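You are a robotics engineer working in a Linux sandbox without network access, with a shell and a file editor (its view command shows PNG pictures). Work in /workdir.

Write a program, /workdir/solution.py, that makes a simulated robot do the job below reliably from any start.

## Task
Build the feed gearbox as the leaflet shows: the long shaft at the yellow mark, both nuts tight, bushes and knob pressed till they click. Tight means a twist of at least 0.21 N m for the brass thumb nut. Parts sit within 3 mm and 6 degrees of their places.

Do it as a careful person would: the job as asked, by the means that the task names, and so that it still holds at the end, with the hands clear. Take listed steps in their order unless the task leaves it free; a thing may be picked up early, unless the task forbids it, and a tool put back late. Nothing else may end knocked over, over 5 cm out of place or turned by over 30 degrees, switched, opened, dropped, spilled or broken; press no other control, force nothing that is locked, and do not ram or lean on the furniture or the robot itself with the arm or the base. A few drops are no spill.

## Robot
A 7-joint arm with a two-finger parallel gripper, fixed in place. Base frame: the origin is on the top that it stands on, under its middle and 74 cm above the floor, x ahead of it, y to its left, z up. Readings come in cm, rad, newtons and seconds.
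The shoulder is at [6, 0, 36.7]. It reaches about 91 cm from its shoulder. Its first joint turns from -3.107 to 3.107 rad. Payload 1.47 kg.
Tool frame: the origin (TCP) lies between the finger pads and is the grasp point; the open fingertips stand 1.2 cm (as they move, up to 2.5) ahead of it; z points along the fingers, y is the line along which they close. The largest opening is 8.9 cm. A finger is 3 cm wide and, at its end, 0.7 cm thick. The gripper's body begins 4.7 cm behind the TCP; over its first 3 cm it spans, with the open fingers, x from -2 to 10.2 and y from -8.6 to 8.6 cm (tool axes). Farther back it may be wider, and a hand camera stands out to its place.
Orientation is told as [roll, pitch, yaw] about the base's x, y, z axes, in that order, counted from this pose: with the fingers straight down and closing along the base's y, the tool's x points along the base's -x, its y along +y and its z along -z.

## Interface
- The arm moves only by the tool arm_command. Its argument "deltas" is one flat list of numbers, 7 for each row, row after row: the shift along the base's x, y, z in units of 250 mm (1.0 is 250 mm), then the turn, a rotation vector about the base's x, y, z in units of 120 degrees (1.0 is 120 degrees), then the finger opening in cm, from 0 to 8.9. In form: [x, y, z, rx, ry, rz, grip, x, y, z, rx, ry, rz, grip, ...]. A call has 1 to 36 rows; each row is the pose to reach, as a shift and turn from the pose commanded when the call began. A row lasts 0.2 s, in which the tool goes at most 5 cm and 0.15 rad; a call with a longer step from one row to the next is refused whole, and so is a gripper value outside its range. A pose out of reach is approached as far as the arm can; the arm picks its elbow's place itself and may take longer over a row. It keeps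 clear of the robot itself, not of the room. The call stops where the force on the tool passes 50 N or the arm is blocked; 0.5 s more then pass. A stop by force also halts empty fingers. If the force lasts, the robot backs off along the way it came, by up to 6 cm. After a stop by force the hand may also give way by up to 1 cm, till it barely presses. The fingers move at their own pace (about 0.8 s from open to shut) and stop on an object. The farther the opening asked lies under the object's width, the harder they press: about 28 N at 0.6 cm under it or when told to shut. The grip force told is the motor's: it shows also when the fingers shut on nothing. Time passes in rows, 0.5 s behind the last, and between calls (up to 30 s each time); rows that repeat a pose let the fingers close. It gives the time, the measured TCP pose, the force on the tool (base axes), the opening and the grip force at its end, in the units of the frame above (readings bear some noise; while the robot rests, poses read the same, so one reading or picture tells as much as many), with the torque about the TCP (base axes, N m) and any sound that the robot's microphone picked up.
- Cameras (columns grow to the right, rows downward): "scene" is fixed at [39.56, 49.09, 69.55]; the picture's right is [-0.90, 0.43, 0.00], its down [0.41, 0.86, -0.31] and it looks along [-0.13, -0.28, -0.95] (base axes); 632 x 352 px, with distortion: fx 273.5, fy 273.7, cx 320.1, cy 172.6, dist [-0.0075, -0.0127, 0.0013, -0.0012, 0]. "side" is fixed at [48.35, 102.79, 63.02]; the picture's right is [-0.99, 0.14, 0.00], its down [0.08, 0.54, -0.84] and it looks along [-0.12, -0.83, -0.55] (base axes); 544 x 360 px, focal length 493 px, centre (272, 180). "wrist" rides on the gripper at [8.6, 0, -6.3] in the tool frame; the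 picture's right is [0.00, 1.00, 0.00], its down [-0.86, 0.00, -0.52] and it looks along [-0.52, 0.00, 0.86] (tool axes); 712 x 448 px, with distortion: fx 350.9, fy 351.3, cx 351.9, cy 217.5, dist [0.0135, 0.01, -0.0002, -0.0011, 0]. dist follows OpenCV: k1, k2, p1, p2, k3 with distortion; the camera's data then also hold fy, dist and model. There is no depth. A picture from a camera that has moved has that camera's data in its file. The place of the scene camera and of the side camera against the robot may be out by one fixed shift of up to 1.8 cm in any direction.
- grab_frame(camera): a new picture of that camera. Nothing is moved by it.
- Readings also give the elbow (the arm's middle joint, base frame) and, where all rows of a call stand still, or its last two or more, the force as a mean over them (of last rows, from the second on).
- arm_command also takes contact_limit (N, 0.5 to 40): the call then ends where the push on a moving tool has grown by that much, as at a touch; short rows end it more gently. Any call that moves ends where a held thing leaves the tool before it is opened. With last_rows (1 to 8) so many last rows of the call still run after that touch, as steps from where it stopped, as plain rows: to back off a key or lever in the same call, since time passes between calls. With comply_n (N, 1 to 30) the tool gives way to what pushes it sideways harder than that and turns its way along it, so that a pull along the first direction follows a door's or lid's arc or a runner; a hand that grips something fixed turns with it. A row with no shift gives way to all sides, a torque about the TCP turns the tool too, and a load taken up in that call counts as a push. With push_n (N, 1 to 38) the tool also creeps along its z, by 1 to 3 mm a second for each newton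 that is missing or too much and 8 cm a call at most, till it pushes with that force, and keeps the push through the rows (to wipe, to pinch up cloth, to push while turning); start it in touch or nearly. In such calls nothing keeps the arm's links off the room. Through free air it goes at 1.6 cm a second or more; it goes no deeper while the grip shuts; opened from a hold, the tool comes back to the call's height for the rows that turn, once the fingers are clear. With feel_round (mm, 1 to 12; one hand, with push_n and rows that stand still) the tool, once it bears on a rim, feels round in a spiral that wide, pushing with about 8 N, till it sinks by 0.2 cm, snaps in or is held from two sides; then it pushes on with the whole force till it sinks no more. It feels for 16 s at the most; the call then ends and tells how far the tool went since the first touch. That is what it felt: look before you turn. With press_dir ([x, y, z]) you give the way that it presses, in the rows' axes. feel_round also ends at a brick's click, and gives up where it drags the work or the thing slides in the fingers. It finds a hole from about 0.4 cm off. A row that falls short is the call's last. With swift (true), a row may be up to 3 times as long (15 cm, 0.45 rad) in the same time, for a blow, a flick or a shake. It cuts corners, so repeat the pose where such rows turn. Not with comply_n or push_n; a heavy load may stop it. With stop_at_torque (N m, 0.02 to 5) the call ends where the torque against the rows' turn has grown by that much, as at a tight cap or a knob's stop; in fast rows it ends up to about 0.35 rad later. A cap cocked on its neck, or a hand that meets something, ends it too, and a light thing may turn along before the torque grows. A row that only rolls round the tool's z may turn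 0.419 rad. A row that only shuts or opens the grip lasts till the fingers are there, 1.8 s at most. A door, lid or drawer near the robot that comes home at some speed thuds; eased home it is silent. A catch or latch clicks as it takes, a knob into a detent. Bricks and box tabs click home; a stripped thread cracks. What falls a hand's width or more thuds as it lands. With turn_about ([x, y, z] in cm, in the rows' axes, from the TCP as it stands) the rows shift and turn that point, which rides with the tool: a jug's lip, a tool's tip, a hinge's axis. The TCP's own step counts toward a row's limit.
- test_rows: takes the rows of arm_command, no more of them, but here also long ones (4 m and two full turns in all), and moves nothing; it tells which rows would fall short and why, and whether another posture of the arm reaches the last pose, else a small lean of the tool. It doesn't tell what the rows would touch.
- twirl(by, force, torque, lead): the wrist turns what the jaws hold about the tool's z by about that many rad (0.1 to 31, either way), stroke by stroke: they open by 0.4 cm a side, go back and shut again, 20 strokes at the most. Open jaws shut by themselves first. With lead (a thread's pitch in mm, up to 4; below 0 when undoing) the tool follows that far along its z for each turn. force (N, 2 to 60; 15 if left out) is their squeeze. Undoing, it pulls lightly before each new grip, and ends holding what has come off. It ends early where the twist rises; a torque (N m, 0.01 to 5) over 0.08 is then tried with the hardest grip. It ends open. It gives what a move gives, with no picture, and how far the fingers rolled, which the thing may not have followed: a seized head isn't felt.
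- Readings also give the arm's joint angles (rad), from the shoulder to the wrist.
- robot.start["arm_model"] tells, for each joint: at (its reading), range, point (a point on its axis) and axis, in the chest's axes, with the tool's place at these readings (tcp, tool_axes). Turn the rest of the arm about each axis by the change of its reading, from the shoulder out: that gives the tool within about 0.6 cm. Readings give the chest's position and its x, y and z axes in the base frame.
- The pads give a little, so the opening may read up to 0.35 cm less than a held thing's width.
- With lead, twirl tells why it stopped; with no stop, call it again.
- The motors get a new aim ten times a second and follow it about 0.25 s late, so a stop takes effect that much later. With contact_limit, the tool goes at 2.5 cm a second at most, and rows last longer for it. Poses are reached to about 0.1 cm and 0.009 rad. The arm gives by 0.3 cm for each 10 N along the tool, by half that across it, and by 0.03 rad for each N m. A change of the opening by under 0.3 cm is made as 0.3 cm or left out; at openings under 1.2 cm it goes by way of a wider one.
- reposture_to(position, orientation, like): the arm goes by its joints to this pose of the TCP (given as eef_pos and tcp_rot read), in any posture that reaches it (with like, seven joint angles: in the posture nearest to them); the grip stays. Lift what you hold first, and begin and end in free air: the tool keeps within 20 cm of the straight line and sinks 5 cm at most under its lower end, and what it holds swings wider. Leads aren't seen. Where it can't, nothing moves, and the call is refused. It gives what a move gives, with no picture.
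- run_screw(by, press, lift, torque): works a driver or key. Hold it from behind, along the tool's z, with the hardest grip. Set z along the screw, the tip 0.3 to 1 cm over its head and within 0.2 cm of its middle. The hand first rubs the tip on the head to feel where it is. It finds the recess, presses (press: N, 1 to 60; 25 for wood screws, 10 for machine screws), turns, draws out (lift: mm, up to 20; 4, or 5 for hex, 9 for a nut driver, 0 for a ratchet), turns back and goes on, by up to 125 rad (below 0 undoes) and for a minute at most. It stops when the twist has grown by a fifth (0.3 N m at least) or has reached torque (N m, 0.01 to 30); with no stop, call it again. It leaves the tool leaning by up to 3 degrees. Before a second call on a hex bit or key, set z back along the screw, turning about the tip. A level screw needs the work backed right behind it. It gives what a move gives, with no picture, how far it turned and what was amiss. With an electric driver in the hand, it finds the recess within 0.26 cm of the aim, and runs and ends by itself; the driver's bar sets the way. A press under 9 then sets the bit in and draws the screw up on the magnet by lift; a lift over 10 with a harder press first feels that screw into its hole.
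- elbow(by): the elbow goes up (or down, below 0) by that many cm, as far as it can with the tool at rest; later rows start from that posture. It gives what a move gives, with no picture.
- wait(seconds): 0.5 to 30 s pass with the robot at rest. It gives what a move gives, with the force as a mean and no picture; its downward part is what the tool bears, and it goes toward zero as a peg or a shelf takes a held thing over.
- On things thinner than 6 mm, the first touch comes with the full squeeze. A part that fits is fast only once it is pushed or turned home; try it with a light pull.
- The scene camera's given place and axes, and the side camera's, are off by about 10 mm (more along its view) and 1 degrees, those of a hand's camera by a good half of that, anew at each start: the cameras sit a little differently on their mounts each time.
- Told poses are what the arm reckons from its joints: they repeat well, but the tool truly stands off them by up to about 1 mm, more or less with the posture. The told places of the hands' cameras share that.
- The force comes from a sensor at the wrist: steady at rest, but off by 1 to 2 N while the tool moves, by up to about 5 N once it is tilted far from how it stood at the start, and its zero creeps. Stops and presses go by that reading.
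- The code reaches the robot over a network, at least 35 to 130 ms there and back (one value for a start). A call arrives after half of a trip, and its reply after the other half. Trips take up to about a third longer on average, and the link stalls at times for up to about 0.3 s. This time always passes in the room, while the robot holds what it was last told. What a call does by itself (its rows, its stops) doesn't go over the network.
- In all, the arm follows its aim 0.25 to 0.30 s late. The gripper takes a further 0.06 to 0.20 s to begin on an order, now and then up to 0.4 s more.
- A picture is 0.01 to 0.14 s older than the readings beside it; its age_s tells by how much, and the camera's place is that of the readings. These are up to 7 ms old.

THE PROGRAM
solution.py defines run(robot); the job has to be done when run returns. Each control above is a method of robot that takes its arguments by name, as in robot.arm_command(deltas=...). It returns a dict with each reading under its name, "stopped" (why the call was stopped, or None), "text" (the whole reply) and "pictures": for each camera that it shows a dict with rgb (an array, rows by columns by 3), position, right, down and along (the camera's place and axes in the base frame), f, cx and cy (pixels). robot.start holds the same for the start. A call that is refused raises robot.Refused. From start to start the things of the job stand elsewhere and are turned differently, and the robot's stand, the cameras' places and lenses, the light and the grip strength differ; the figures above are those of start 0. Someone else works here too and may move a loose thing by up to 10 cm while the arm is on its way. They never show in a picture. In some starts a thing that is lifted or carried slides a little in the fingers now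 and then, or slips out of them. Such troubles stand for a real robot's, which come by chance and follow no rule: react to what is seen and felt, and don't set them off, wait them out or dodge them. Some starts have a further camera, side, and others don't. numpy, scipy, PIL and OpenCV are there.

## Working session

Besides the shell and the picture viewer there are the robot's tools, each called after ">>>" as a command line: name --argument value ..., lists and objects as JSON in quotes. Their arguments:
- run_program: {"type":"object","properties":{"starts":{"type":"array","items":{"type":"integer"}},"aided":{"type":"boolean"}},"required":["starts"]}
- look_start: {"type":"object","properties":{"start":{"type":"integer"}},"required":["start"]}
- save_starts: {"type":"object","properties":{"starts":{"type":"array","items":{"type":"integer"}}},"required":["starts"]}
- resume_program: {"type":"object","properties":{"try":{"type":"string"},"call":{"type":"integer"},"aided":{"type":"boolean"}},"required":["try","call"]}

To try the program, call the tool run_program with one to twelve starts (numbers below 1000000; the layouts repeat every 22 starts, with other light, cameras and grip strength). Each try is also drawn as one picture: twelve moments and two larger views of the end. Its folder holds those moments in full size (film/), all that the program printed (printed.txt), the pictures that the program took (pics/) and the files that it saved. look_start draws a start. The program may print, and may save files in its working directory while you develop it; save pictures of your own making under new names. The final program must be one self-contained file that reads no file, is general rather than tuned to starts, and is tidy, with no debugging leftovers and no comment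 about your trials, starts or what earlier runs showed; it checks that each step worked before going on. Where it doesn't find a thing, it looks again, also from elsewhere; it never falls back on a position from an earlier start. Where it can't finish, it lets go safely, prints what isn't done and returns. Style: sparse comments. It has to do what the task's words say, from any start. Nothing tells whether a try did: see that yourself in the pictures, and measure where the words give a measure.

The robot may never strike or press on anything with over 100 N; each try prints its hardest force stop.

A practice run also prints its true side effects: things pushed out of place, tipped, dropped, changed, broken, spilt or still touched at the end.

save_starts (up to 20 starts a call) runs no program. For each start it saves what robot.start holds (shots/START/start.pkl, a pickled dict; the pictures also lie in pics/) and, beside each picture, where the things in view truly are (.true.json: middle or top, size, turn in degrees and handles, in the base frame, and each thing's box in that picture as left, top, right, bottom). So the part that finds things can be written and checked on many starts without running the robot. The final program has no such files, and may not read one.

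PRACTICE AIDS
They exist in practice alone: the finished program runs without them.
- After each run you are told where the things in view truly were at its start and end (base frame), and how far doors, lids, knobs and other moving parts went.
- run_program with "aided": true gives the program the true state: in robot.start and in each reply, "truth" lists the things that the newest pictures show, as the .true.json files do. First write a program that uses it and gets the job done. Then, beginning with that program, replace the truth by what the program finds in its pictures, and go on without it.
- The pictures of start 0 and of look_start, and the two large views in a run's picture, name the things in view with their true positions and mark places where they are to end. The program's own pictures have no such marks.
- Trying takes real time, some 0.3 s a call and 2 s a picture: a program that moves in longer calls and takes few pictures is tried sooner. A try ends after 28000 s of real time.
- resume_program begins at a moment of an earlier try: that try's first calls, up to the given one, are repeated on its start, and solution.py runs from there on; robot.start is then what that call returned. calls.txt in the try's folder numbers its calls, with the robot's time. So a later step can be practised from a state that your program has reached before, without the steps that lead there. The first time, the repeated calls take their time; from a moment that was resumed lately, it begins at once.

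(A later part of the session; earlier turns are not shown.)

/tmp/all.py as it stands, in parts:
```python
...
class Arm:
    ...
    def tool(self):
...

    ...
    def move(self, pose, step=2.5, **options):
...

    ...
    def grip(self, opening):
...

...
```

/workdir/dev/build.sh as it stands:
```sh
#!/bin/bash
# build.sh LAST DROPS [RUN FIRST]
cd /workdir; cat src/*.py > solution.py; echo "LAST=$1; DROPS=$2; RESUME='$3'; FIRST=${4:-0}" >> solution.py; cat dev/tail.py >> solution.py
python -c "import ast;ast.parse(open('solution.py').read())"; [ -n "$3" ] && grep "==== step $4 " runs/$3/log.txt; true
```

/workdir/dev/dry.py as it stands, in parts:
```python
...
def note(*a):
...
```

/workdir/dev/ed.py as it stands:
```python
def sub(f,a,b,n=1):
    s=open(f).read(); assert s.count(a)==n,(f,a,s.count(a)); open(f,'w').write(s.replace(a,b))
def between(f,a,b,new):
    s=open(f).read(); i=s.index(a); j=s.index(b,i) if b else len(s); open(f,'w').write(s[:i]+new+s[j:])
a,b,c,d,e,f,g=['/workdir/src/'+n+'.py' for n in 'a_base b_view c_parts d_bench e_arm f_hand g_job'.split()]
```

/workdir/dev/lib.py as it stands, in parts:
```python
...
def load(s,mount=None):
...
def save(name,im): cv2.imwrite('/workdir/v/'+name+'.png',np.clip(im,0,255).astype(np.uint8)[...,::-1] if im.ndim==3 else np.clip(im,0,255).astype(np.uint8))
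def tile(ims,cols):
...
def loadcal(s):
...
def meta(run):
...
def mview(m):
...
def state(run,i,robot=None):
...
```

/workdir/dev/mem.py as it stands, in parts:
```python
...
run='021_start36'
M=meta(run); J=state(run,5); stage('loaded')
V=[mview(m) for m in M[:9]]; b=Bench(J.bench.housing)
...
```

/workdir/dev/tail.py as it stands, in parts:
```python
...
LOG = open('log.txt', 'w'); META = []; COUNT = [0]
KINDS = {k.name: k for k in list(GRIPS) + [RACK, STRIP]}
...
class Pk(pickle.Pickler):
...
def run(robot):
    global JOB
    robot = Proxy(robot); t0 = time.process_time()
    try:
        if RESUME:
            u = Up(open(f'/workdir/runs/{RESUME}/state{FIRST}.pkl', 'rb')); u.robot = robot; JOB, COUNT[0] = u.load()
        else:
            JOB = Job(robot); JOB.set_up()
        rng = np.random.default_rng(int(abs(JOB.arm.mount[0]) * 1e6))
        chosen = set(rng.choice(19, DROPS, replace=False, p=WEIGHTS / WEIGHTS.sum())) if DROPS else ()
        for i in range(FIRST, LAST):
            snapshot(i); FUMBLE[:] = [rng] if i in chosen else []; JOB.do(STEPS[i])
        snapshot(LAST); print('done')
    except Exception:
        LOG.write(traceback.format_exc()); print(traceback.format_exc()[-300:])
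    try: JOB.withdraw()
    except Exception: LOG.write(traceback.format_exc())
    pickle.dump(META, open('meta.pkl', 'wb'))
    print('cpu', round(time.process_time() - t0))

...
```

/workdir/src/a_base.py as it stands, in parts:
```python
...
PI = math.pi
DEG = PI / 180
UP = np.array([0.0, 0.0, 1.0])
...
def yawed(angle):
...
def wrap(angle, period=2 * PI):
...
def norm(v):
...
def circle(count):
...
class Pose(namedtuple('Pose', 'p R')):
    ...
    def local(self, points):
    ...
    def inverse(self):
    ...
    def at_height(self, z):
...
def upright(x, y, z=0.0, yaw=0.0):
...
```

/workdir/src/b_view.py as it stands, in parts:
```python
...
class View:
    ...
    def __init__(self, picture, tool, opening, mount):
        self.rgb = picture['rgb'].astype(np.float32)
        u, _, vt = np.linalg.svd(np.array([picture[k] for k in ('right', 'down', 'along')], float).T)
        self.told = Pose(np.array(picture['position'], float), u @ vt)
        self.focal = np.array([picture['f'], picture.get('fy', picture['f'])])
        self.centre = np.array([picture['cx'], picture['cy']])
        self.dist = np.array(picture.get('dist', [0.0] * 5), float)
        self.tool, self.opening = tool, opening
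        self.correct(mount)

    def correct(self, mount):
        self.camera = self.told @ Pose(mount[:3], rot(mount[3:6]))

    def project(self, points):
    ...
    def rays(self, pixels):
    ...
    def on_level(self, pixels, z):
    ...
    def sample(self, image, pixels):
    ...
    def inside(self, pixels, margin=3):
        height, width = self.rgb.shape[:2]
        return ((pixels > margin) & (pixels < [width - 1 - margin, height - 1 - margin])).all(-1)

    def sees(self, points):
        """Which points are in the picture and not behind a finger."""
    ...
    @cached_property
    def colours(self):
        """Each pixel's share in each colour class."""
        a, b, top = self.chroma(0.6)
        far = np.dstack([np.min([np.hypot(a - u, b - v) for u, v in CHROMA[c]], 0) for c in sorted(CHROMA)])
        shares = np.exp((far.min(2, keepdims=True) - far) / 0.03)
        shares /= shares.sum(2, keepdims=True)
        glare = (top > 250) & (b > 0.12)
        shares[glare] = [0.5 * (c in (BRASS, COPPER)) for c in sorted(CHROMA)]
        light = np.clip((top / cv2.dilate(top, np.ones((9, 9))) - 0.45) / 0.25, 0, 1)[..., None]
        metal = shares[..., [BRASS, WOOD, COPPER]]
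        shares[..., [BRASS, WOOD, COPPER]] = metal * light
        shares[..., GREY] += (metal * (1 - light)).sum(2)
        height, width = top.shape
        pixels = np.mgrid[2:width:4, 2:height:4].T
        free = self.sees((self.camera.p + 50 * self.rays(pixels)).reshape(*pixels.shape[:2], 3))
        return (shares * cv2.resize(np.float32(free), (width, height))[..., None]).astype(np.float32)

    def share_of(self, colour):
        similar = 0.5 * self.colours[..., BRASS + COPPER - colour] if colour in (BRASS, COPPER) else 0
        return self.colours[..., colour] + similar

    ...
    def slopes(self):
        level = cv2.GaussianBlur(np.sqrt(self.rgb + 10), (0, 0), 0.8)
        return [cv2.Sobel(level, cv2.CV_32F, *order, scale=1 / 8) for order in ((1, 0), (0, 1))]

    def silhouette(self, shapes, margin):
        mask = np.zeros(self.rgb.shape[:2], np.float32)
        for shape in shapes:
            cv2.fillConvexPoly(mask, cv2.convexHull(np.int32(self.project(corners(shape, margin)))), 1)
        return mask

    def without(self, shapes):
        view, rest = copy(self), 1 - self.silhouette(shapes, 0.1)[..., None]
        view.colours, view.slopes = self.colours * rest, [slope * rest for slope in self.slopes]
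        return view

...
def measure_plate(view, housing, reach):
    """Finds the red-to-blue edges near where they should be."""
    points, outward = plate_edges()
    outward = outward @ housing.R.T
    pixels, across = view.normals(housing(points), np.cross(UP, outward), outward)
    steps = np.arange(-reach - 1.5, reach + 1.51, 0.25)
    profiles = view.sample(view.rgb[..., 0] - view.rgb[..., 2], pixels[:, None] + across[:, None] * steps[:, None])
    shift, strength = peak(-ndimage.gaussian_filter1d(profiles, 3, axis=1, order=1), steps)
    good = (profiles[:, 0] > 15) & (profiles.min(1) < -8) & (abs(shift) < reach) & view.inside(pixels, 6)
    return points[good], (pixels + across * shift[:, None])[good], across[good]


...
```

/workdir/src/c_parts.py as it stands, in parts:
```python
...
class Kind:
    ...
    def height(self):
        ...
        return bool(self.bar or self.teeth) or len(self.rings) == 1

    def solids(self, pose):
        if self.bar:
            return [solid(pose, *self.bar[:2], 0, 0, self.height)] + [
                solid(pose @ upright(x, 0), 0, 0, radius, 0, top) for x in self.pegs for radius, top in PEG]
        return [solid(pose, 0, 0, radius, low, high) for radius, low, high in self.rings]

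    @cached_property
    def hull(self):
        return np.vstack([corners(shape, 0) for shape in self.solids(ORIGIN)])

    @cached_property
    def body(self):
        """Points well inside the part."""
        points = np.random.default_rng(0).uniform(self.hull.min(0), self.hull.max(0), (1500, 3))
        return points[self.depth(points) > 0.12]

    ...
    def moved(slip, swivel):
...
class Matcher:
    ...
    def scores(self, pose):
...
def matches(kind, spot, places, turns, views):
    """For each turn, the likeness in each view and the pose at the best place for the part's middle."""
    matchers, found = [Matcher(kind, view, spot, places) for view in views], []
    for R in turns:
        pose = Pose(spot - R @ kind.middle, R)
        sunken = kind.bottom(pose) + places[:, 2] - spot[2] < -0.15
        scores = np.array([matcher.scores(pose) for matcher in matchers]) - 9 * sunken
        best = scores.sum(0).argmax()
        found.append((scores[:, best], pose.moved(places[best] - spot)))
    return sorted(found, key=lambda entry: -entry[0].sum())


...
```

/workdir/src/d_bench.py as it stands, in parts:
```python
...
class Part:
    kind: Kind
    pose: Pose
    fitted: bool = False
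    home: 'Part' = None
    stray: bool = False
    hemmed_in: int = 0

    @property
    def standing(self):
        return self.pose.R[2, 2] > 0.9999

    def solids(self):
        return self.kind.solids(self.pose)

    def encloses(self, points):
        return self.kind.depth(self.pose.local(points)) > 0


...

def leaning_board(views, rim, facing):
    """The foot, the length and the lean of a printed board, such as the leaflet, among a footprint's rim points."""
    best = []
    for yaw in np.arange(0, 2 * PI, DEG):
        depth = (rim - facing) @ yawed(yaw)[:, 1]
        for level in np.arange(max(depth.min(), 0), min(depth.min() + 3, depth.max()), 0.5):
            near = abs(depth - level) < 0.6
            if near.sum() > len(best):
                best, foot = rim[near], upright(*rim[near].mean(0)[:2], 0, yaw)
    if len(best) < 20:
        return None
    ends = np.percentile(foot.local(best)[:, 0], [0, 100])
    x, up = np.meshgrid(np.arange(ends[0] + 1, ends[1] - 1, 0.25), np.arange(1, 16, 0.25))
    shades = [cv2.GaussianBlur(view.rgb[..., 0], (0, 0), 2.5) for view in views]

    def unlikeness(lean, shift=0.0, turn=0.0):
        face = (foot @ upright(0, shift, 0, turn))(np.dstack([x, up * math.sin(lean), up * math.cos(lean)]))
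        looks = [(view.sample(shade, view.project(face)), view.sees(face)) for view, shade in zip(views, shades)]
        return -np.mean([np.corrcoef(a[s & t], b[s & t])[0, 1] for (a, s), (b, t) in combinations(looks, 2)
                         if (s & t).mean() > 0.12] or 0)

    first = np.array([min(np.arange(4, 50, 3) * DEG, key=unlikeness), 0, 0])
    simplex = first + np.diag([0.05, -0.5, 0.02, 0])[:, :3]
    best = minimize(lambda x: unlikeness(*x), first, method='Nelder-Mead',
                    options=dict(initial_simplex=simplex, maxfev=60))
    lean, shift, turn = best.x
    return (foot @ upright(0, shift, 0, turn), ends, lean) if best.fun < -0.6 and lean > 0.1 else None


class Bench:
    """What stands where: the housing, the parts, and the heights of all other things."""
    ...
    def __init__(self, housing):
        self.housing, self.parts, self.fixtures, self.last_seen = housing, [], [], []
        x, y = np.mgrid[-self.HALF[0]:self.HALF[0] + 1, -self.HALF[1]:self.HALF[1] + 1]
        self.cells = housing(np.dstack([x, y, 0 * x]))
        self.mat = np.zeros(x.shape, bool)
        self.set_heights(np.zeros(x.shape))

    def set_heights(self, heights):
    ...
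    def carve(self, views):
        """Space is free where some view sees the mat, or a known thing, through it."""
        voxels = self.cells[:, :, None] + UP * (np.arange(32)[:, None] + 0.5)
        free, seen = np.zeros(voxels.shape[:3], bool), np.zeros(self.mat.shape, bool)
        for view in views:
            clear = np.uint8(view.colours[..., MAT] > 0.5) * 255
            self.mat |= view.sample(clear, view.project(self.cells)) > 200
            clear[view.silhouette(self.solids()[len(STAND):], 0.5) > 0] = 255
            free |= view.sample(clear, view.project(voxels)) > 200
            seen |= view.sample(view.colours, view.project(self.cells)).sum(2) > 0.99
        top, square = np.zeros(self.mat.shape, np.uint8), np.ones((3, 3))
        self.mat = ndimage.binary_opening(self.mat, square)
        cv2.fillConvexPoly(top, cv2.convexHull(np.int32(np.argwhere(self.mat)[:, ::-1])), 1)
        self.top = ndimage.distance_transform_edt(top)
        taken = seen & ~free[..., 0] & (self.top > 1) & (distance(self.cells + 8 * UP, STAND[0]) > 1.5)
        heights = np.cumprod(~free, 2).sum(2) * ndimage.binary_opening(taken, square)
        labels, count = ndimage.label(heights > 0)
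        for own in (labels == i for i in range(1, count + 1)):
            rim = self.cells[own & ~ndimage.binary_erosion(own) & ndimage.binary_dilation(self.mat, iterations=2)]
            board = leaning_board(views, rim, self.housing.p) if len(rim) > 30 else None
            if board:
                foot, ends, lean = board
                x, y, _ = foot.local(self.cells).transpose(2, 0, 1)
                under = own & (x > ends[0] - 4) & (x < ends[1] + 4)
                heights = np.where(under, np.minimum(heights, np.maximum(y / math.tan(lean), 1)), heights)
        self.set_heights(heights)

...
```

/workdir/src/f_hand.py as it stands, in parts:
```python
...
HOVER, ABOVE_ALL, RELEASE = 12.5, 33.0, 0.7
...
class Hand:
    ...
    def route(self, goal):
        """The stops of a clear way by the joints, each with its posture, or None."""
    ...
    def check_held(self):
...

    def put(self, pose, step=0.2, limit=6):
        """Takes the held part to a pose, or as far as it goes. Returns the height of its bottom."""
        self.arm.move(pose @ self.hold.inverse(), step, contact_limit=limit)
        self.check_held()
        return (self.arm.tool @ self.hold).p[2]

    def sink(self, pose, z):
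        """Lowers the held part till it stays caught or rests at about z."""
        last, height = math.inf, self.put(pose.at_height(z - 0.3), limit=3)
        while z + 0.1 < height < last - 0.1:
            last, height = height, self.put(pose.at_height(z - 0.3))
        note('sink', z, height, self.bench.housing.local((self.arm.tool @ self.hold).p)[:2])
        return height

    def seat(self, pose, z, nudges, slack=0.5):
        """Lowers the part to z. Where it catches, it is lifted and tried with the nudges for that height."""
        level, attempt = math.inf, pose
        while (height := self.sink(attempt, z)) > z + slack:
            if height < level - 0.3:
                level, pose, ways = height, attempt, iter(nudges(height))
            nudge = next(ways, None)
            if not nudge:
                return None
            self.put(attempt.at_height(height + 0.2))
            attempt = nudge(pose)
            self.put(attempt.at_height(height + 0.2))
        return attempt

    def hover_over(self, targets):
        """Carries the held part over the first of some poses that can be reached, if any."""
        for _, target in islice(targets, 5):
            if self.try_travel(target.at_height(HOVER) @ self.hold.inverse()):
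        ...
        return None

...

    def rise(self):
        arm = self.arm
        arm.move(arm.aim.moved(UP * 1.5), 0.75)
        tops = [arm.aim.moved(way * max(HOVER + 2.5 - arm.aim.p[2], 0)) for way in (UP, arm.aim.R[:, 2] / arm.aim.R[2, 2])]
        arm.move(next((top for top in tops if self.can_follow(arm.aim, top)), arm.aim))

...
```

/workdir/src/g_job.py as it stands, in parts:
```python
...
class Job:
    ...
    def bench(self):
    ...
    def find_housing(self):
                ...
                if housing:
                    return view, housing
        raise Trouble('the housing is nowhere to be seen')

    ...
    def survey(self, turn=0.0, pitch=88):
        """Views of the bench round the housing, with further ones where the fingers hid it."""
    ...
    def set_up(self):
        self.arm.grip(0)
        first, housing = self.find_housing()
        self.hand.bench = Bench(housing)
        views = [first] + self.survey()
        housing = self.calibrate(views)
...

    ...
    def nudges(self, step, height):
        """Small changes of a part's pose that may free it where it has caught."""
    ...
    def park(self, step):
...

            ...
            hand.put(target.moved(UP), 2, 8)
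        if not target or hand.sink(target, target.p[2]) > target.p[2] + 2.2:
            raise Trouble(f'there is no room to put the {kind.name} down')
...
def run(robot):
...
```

View /workdir/v/t.png

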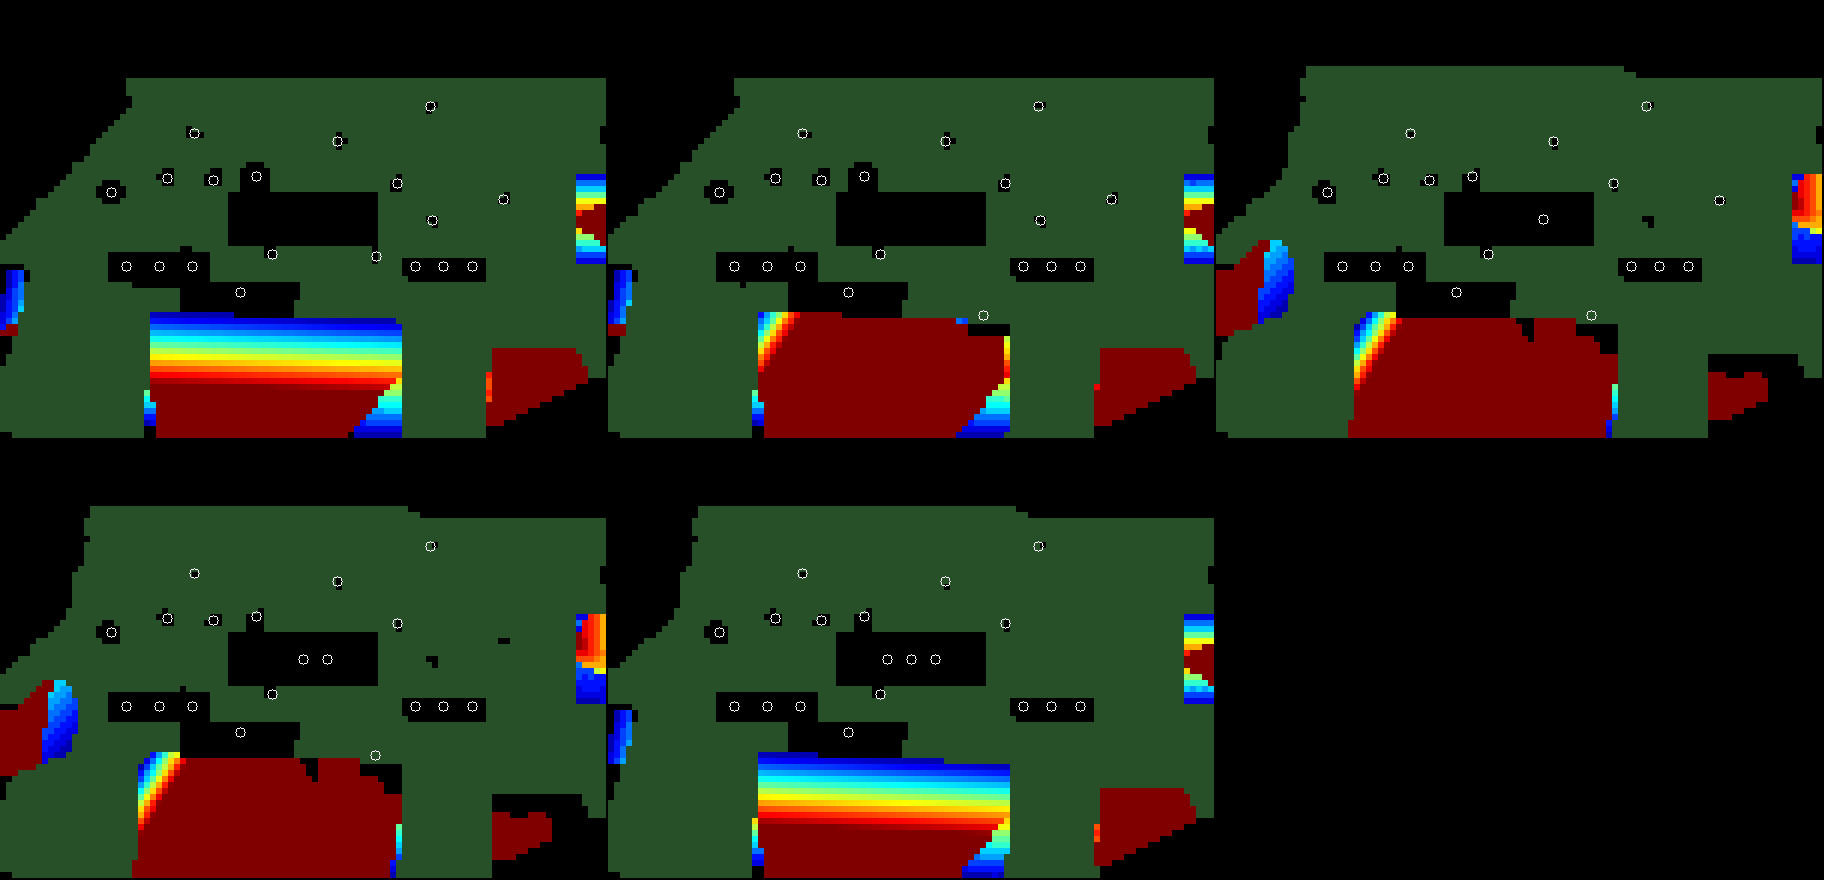

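View /workdir/v/show.png

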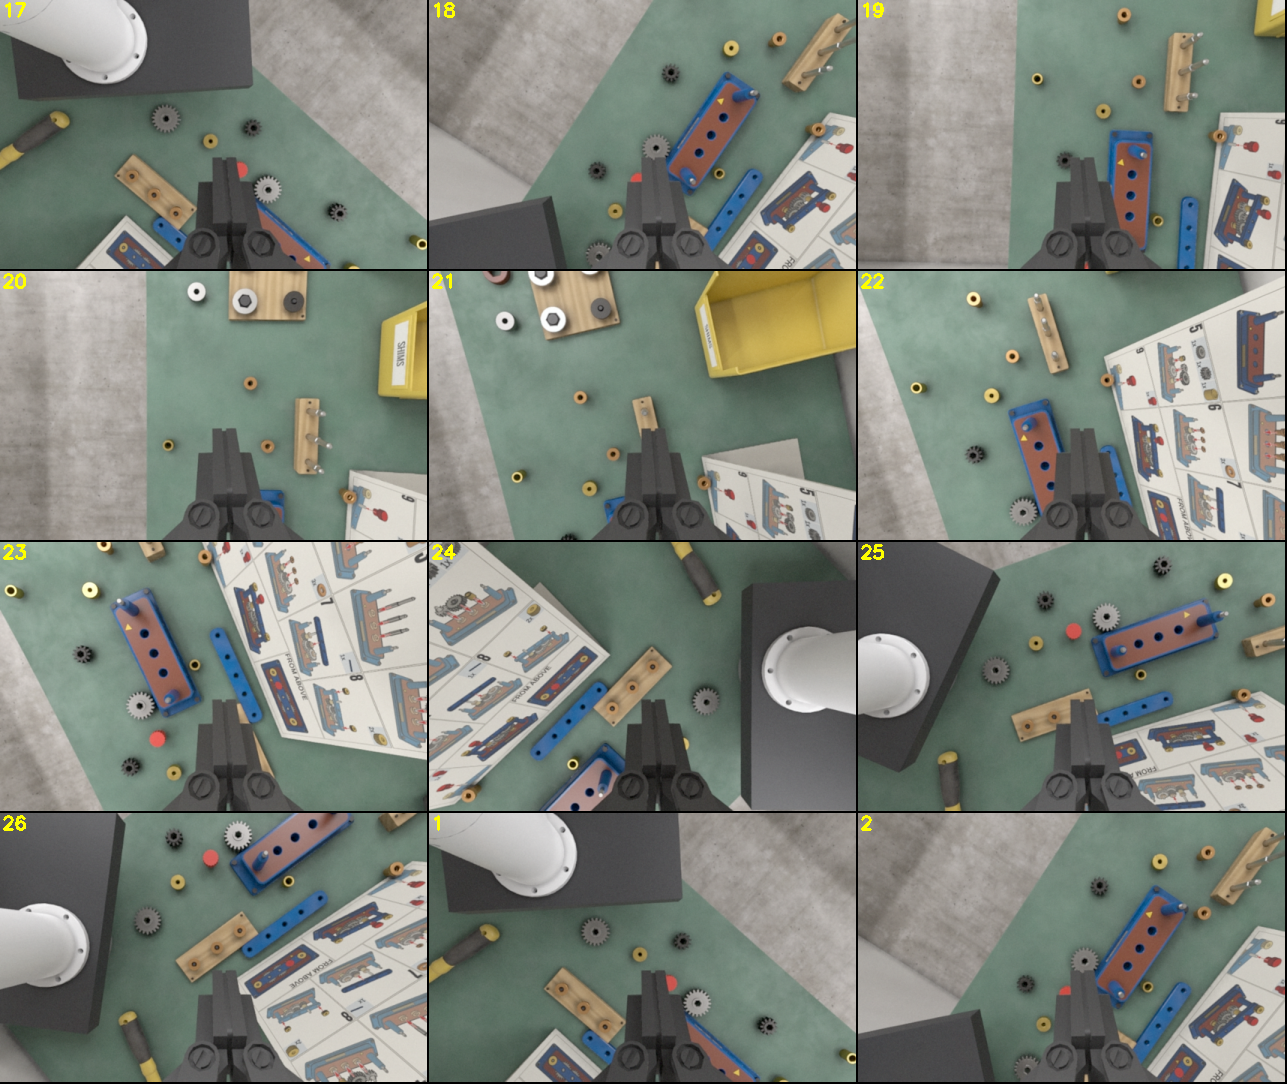

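```bash
cd /workdir && cp -r src old/src5 && python - <<'E'
exec(open('/workdir/dev/ed.py').read())
# memory
sub(b, "        self.rgb = picture['rgb'].astype(np.float32)\n", "        self.image, self.wanted = np.array(picture['rgb'], np.uint8), np.uint8(1)\n        self.height, self.width = self.image.shape[:2]\n")
sub(b, "    def correct(self, mount):\n", "    @property\n    def rgb(self):\n        return np.float32(self.image)\n\n    def correct(self, mount):\n")
sub(b, """        height, width = self.rgb.shape[:2]
        return ((pixels > margin) & (pixels < [width - 1 - margin, height - 1 - margin])).all(-1)
""", """        return ((pixels > margin) & (pixels < [self.width - 1 - margin, self.height - 1 - margin])).all(-1)
""")
sub(b, '''    def colours(self):
        """Each pixel's share in each colour class."""
''', '''    def classes(self):
        """Each pixel's share in each colour class, from 0 to 255; none where the fingers are."""
''')
between(b, "        height, width = top.shape\n", "    def share_of", '''        pixels = np.mgrid[2:self.width:4, 2:self.height:4].T
        free = self.sees((self.camera.p + 50 * self.rays(pixels)).reshape(*pixels.shape[:2], 3))
        return np.uint8(255 * shares * cv2.resize(np.float32(free), (self.width, self.height))[..., None] + 0.5)

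    @property
    @lru_cache(4)
    def colours(self):
        return self.classes * self.wanted / np.float32(255)

''')
sub(b, "    @cached_property\n    def slopes(self):", "    @property\n    @lru_cache(4)\n    def slopes(self):")
sub(b, "*order, scale=1 / 8) for order", "*order, scale=1 / 8) * self.wanted for order")
sub(b, "mask = np.zeros(self.rgb.shape[:2], np.float32)", "mask = np.zeros((self.height, self.width), np.uint8)")
between(b, "        view, rest = copy(self)", "        return view\n", "        view = copy(self)\n        view.wanted = 1 - self.silhouette(shapes, 0.1)[..., None]\n")
sub(b, """        height, width = self.rgb.shape[:2]
        pixels = before.project(self.on_level(np.mgrid[:width, :height].T, 1.0)).reshape(height, width, 2)
""", """        pixels = np.mgrid[:self.width, :self.height].T
        pixels = before.project(self.on_level(pixels, 1.0)).reshape(pixels.shape)
""")
sub(b, "    profiles = view.sample(view.rgb[..., 0] - view.rgb[..., 2], pixels", "    profiles = view.sample(view.rgb @ np.float32([1, 0, -1]), pixels")
sub(c, "found.append((scores[:, best], pose", "found.append((scores[:, best].copy(), pose")
# boards
between(d, "def leaning_board", "    ends = np.percentile", '''def straight_runs(rim, facing):
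    """The longest straight runs among a footprint's rim points, each with a pose on it that faces away from a point."""
    for _ in range(3):
        best = np.zeros(len(rim), bool)
        for yaw in np.arange(0, 2 * PI, DEG) if len(rim) else ():
            depth = (rim - facing) @ yawed(yaw)[:, 1]
            for level in np.arange(max(depth.min(), 0), min(depth.min() + 3, depth.max()), 0.5):
                near = abs(depth - level) < 0.6
                if near.sum() > best.sum():
                    best, foot = near, upright(*rim[near].mean(0)[:2], 0, yaw)
        if best.sum() < 12:
            return
        yield foot, rim[best]
        rim = rim[~best]


def leaning_board(views, foot, run):
    """The foot, the ends and the lean of a printed board, such as the leaflet, if one rises from a straight run."""
''')
sub(d, "foot.local(best)[:, 0]", "foot.local(run)[:, 0]")
sub(d, "self.housing, self.parts, self.fixtures, self.last_seen = housing, [], [], []", "self.housing, self.parts, self.fixtures, self.last_seen, self.board = housing, [], [], [], None")
between(d, "            board = leaning_board(views, rim, self.housing.p)", "        self.set_heights(heights)", '''            for foot, run in straight_runs(rim, self.housing.p) if len(rim) > 30 else ():
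                self.board = self.board or leaning_board(views, foot, run)
        if self.board:
            foot, ends, lean = self.board
            x, y, _ = foot.local(self.cells).transpose(2, 0, 1)
            own = np.isin(labels, labels[(x > ends[0]) & (x < ends[1]) & (y > 2) & (y < 5)])
            heights = np.where(own & (y > -2), np.minimum(heights, np.maximum(y / math.tan(lean), 1)), heights)
''')
# sinking
between(f, "    def put(self", "    def hover_over", '''    def put(self, pose, step=0.2, limit=6):
        """Takes the held part to a pose, or as far as it goes. Returns the pose, shifted to where it got."""
        self.arm.move(pose @ self.hold.inverse(), step, contact_limit=limit)
        self.check_held()
        return Pose(self.arm.tool(self.hold.p), pose.R)

    def sink(self, pose, z):
        """Lowers the held part, giving way to what guides it, till it stays caught or rests at about z."""
        last, pose = math.inf, self.put(pose.at_height(z - 0.3), limit=3)
        while z + 0.1 < pose.p[2] < last - 0.1:
            last, pose = pose.p[2], self.put(pose.at_height(z - 0.3))
        note('sink', z, pose.p[2], self.bench.housing.local(pose.p)[:2])
        return pose

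    def seat(self, pose, z, nudges, slack=0.5):
        """Lowers the part to z. Where it catches, it is lifted and tried with the nudges for that height."""
        caught = None
        while (pose := self.sink(pose, z)).p[2] > z + slack:
            if not caught or pose.p[2] < caught.p[2] - 0.3:
                caught, ways = pose, iter(nudges(pose.p[2]))
            nudge = next(ways, None)
            if not nudge:
                return None
            self.put(pose.moved(0.2 * UP))
            pose = nudge(caught).at_height(pose.p[2] + 0.2)
            self.put(pose)
        return pose

''')
sub(g, "hand.sink(target, target.p[2]) > target.p[2] + 2.2", "hand.sink(target, target.p[2]).p[2] > target.p[2] + 2.2")
sub(f, "    def rise(self):", "    def rise(self, height=HOVER + 2.5):")
sub(f, "max(HOVER + 2.5 - arm.aim.p[2], 0)", "max(height - arm.aim.p[2], 0)")
E
grep -n "\.rgb\|\.put(" src/*.py | cut -c1-170; sed -n '/def leaning_board/,/^class Bench/p' src/d_bench.py
```

```text
src/b_view.py:76:        rgb = cv2.GaussianBlur(self.rgb, (0, 0), blur)
src/b_view.py:109:        level = cv2.GaussianBlur(np.sqrt(self.rgb + 10), (0, 0), 0.8)
src/b_view.py:160:    r, g, b = cv2.GaussianBlur(view.rgb, (0, 0), 0.8).transpose(2, 0, 1)
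src/b_view.py:193:    profiles = view.sample(view.rgb @ np.float32([1, 0, -1]), pixels[:, None] + across[:, None] * steps[:, None])
src/c_parts.py:211:    face = view.sample(np.sqrt(view.rgb.mean(2) + 10), view.project(pose(np.dstack([x, y, 0 * x + gear.height]))))
src/d_bench.py:78:    shades = [cv2.GaussianBlur(view.rgb[..., 0], (0, 0), 2.5) for view in views]
src/f_hand.py:336:        last, pose = math.inf, self.put(pose.at_height(z - 0.3), limit=3)
src/f_hand.py:338:            last, pose = pose.p[2], self.put(pose.at_height(z - 0.3))
src/f_hand.py:351:            self.put(pose.moved(0.2 * UP))
src/f_hand.py:353:            self.put(pose)
src/g_job.py:217:            hand.put(target.moved(UP), 2, 8)
src/g_job.py:236:            hand.put(target.at_height(step.entry + 0.5))
src/g_job.py:241:            hand.put(target.at_height(step.seat + 1.32))
src/g_job.py:308:        hand.put(target.at_height(step.entry + 0.7), 2, 8)
src/g_job.py:354:            hand.put((self.arm.aim @ hand.hold).at_height(HOVER), 1, 15)
src/g_job.py:394:                self.hand.put((self.arm.aim @ self.hand.hold).at_height(0), 0.5, 4)
def leaning_board(views, foot, run):
    """The foot, the ends and the lean of a printed board, such as the leaflet, if one rises from a straight run."""
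    ends = np.percentile(foot.local(run)[:, 0], [0, 100])
    x, up = np.meshgrid(np.arange(ends[0] + 1, ends[1] - 1, 0.25), np.arange(1, 16, 0.25))
    shades = [cv2.GaussianBlur(view.rgb[..., 0], (0, 0), 2.5) for view in views]

    def unlikeness(lean, shift=0.0, turn=0.0):
        face = (foot @ upright(0, shift, 0, turn))(np.dstack([x, up * math.sin(lean), up * math.cos(lean)]))
        looks = [(view.sample(shade, view.project(face)), view.sees(face)) for view, shade in zip(views, shades)]
        return -np.mean([np.corrcoef(a[s & t], b[s & t])[0, 1] for (a, s), (b, t) in combinations(looks, 2)
                         if (s & t).mean() > 0.12] or 0)

    first = np.array([min(np.arange(4, 50, 3) * DEG, key=unlikeness), 0, 0])
    simplex = first + np.diag([0.05, -0.5, 0.02, 0])[:, :3]
    best = minimize(lambda x: unlikeness(*x), first, method='Nelder-Mead',
                    options=dict(initial_simplex=simplex, maxfev=60))
    lean, shift, turn = best.x
    return (foot @ upright(0, shift, 0, turn), ends, lean) if best.fun < -0.6 and lean > 0.1 else None


class Bench:
```

```bash
cd /workdir && python - <<'E'
exec(open('/workdir/dev/ed.py').read())
between(d, "            own = np.isin(labels", "        self.set_heights(heights)", '''            own = np.isin(labels, labels[(x > ends[0]) & (x < ends[1]) & (abs(y - 3) < 1)]) & (heights > 0)
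            front = np.r_[ends, x[own & (abs(y - 3) < 1)]]
            under = own & (x > front.min() - 4) & (x < front.max() + 4)
            heights = np.where(under, np.minimum(heights, np.maximum(y / math.tan(lean), 1)), heights)
''')
E
cat > dev/t1.py <<'E'
exec(open('/workdir/dev/lib.py').read())
def pic(b):
    im=cv2.applyColorMap(np.uint8(np.clip(b.heights*12,0,255)),cv2.COLORMAP_JET)[...,::-1].copy(); im[b.heights==0]=0; im[(b.heights==0)&b.mat]=(40,80,40)
    im=cv2.resize(im.transpose(1,0,2)[::-1],None,fx=4,fy=4,interpolation=cv2.INTER_NEAREST).copy()
    for p in b.parts:
        x,y,_=b.housing.local(p.pose.p); cv2.circle(im,(int((x+50.5)*4),int((36.5-y)*4)),3,(255,255,255),1)
    return im
ims=[]
def one(name,old,V):
    b=Bench(old.housing); b.parts,b.fixtures=old.parts,old.fixtures; t=time.time(); b.carve(V); ims.append(pic(b))
    print(name, b.board and (b.housing.local(b.board[0].p).round(1),round(wrap(b.board[0].yaw-b.housing.yaw)/DEG),b.board[1].round(),round(b.board[2]/DEG)),round(time.time()-t,1))
for run in '021_start29 021_start36 020_start31 020_start35 019_start23 019_start25 019_start26 019_start28'.split():
    M=meta(run); old=state(run,0).bench; n=sum(m['call']<=pickle.Unpickler and 0 for m in []) 
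    k=[i for i,m in enumerate(M) if m['tag']=='inspect'][0]
    one(run,old,[mview(dict(m,mount=M[k]['mount'])) for m in M[:k-4]])
    if run=='021_start29':
        p=min(old.parts,key=lambda p:norm(p.pose.p-[56.6,30,0])); p.pose=upright(63.42,23.02)
        one(run+'b',old,[mview(m) for m in M[17:27]])
for s in (2,4,8,13,15,16,18):
    V,sh,H=loadcal(s); old=Bench(H); P=[Part(KINDS[n],Pose(p,R)) for n,p,R in pickle.load(open(f'dev/dry{s}.pkl','rb'))[1]]; old.fixtures,old.parts=P[:2],P[2:]
    one(s,old,V[4:]+V[:1])
save('t',tile(ims,4))
E
sed -i "s/del v\.[a-z]*//" dev/tail.py; python dev/t1.py
```

```text
021_start29 (array([ -0.1, -16.1,   0. ]), 178, array([-16.,  25.]), 30) 4.5
021_start29b (array([ -4.5, -15.9,   0. ]), 178, array([-14.,  20.]), 30) 3.5
021_start36 (array([  1.2, -15.1,   0. ]), -177, array([-21.,  20.]), 30) 3.3
020_start31 (array([-10.1, -14.7,   0. ]), -169, array([-20.,  20.]), 30) 4.1
020_start35 (array([ -2.5, -20.9,   0. ]), 176, array([-20.,  19.]), 28) 4.0
019_start23 (array([  1.7, -18.8,   0. ]), 163, array([-19.,  20.]), 30) 3.4
019_start25 (array([ -8.1, -20.4,   0. ]), -170, array([-20.,  20.]), 30) 3.3
019_start26 (array([ -3.1, -19.8,   0. ]), -174, array([-21.,  21.]), 29) 3.8
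019_start28 (array([ -4.6, -19.2,   0. ]), -173, array([-21.,  20.]), 30) 3.4
2 (array([ -9.6, -20.1,   0. ]), -172, array([-21.,  21.]), 29) 2.5
4 (array([ -4.1, -19.9,   0. ]), -174, array([-20.,  20.]), 29) 2.4
8 (array([-10.2, -19.2,   0. ]), -180, array([-20.,  22.]), 30) 2.5
13 (array([ -1., -21.,   0.]), 177, array([-21.,  21.]), 29) 2.8
15 (array([ -2.4, -16.1,   0. ]), 175, array([-21.,  21.]), 30) 3.1
16 (array([ -5.6, -18.9,   0. ]), -173, array([-21.,  21.]), 30) 2.7
18 (array([ -8.5, -19.6,   0. ]), -180, array([-21.,  21.]), 29) 2.5
```

View /workdir/v/t.png

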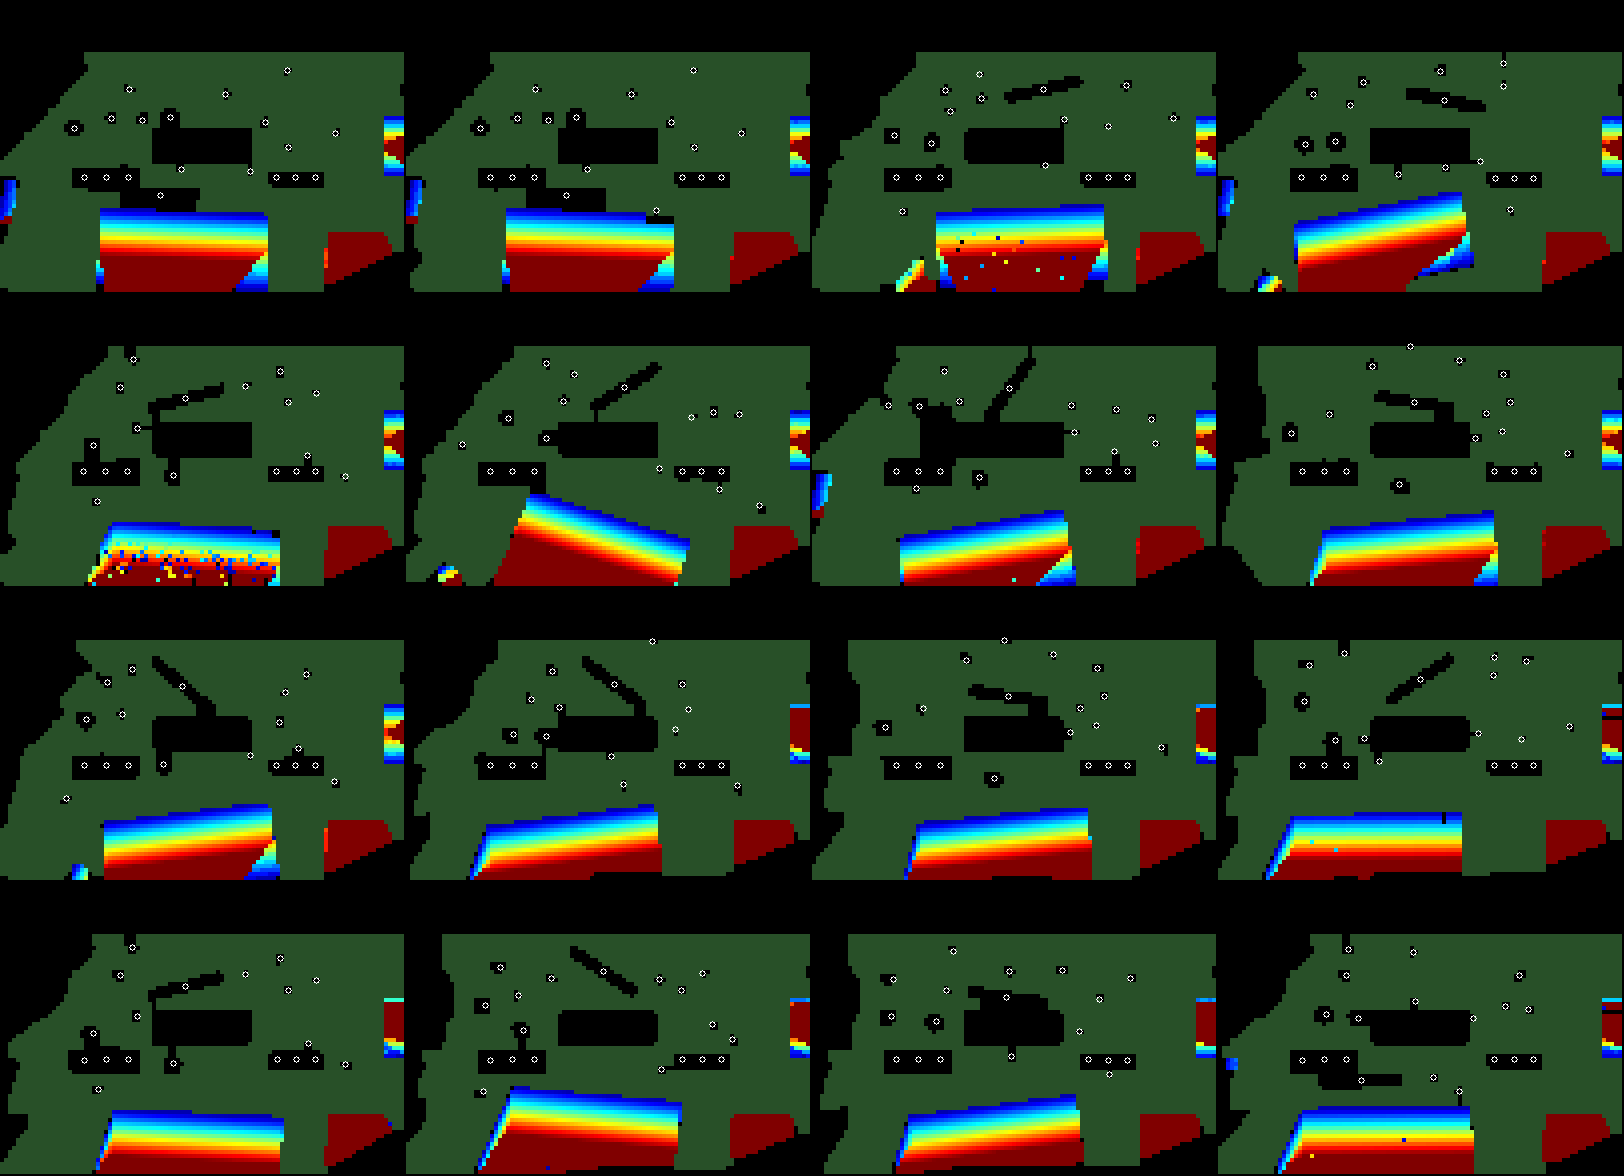

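```bash
cd /workdir && sed -i 's/^M=meta(run); J=state(run,5); stage/M=meta(run); J=state(run,5); J.first_views=[]; stage/' dev/mem.py && python dev/mem.py; sed -n '/def snapshot/,/LOG.write/p' dev/tail.py
```

```text
import rss 99 peak 99 traced [0, 0] 0.0
loaded rss 188 peak 217 traced [89, 118] 0.1
fixtures rss 359 peak 383 traced [190, 247] 8.7
parts rss 367 peak 401 traced [190, 272] 8.6
carve rss 368 peak 401 traced [190, 218] 3.1
[(32, 'inspect'), (33, 'near'), (34, ''), (35, ''), (36, ''), (37, ''), (38, ''), (39, ''), (40, ''), (41, ''), (42, ''), (43, ''), (44, ''), (45, ''), (46, 'inspect'), (47, 'inspect'), (48, 'near'), (49, 'held')]
there rss 368 peak 401 traced [203, 223] 0.9
new rss 388 peak 417 traced [222, 289] 2.9
identify rss 394 peak 422 traced [233, 295] 18.7
0
7.616552031127758
plan rss 400 peak 422 traced [234, 243] 21.1
def snapshot(i):
    for v in getattr(JOB, 'first_views', ()): v.__dict__.pop('colours', 0); v.__dict__.pop('slopes', 0)
    st = JOB.arm.state; JOB.arm.state = {k: v for k, v in st.items() if k != 'pictures'}
    Pk(open(f'state{i}.pkl', 'wb')).dump((JOB, COUNT[0])); JOB.arm.state = st
    LOG.write(f'==== step {i} {STEPS[i].kind.name if i < len(STEPS) else "end"} after call {COUNT[0]} wall {time.strftime("%H:%M:%S")}\n')
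```

```bash
cd /workdir && python - <<'E'
exec(open('/workdir/dev/ed.py').read())
sub(g, "        self.arm.grip(0)\n        views = self.survey(turn, 75)", "        self.arm.grip(0)\n        if not hand.route(self.first_views[0].tool):\n            hand.rise(ABOVE_ALL)\n        views = self.survey(turn, 75)")
t='/workdir/dev/tail.py'
between(t, "    for v in getattr(JOB, 'first_views'", "    LOG.write(f'==== step", """    kept = [(v, v.__dict__.pop('classes')) for v in JOB.first_views if 'classes' in v.__dict__]
    st = JOB.arm.state; JOB.arm.state = {k: v for k, v in st.items() if k != 'pictures'}
    Pk(open(f'state{i}.pkl', 'wb')).dump((JOB, COUNT[0])); JOB.arm.state = st
    for v, x in kept: v.classes = x
""")
sub(t, "    print('cpu', round(time.process_time() - t0))", "    import resource; print('cpu', round(time.process_time() - t0), 'MB', resource.getrusage(0).ru_maxrss // 1024)")
E
for r in runs/019_*; do echo $r $(grep '==== step' $r/log.txt | head -1 | sed 's/.*wall//') $(grep '==== step' $r/log.txt | tail -1 | sed 's/.*wall//'); done; python dev/dry.py 1 2; dev/build.sh 19 3; rm -rf runs/021_start2[3568]/pics
```

```text
runs/019_start23 13:58:53 14:45:31
runs/019_start25 13:58:49 14:21:10
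runs/019_start26 13:59:02 14:05:17
runs/019_start28 13:59:32 14:24:25
runs/019_start29 13:59:33 14:18:31
runs/019_start31 14:01:09 14:18:10
runs/019_start35
runs/019_start36 13:59:34 14:17:06
1: bush [77. 37.] t40; spacer [59. 50.] t-16; spacer [16. -4.] t-32; large gear [19.  9.] t-16; calls 360 jumps 73 bad [] 48 s
2: bush [72. 36.] t16; large gear [23.  5.] t-16; calls 338 jumps 64 bad [] 42 s
```

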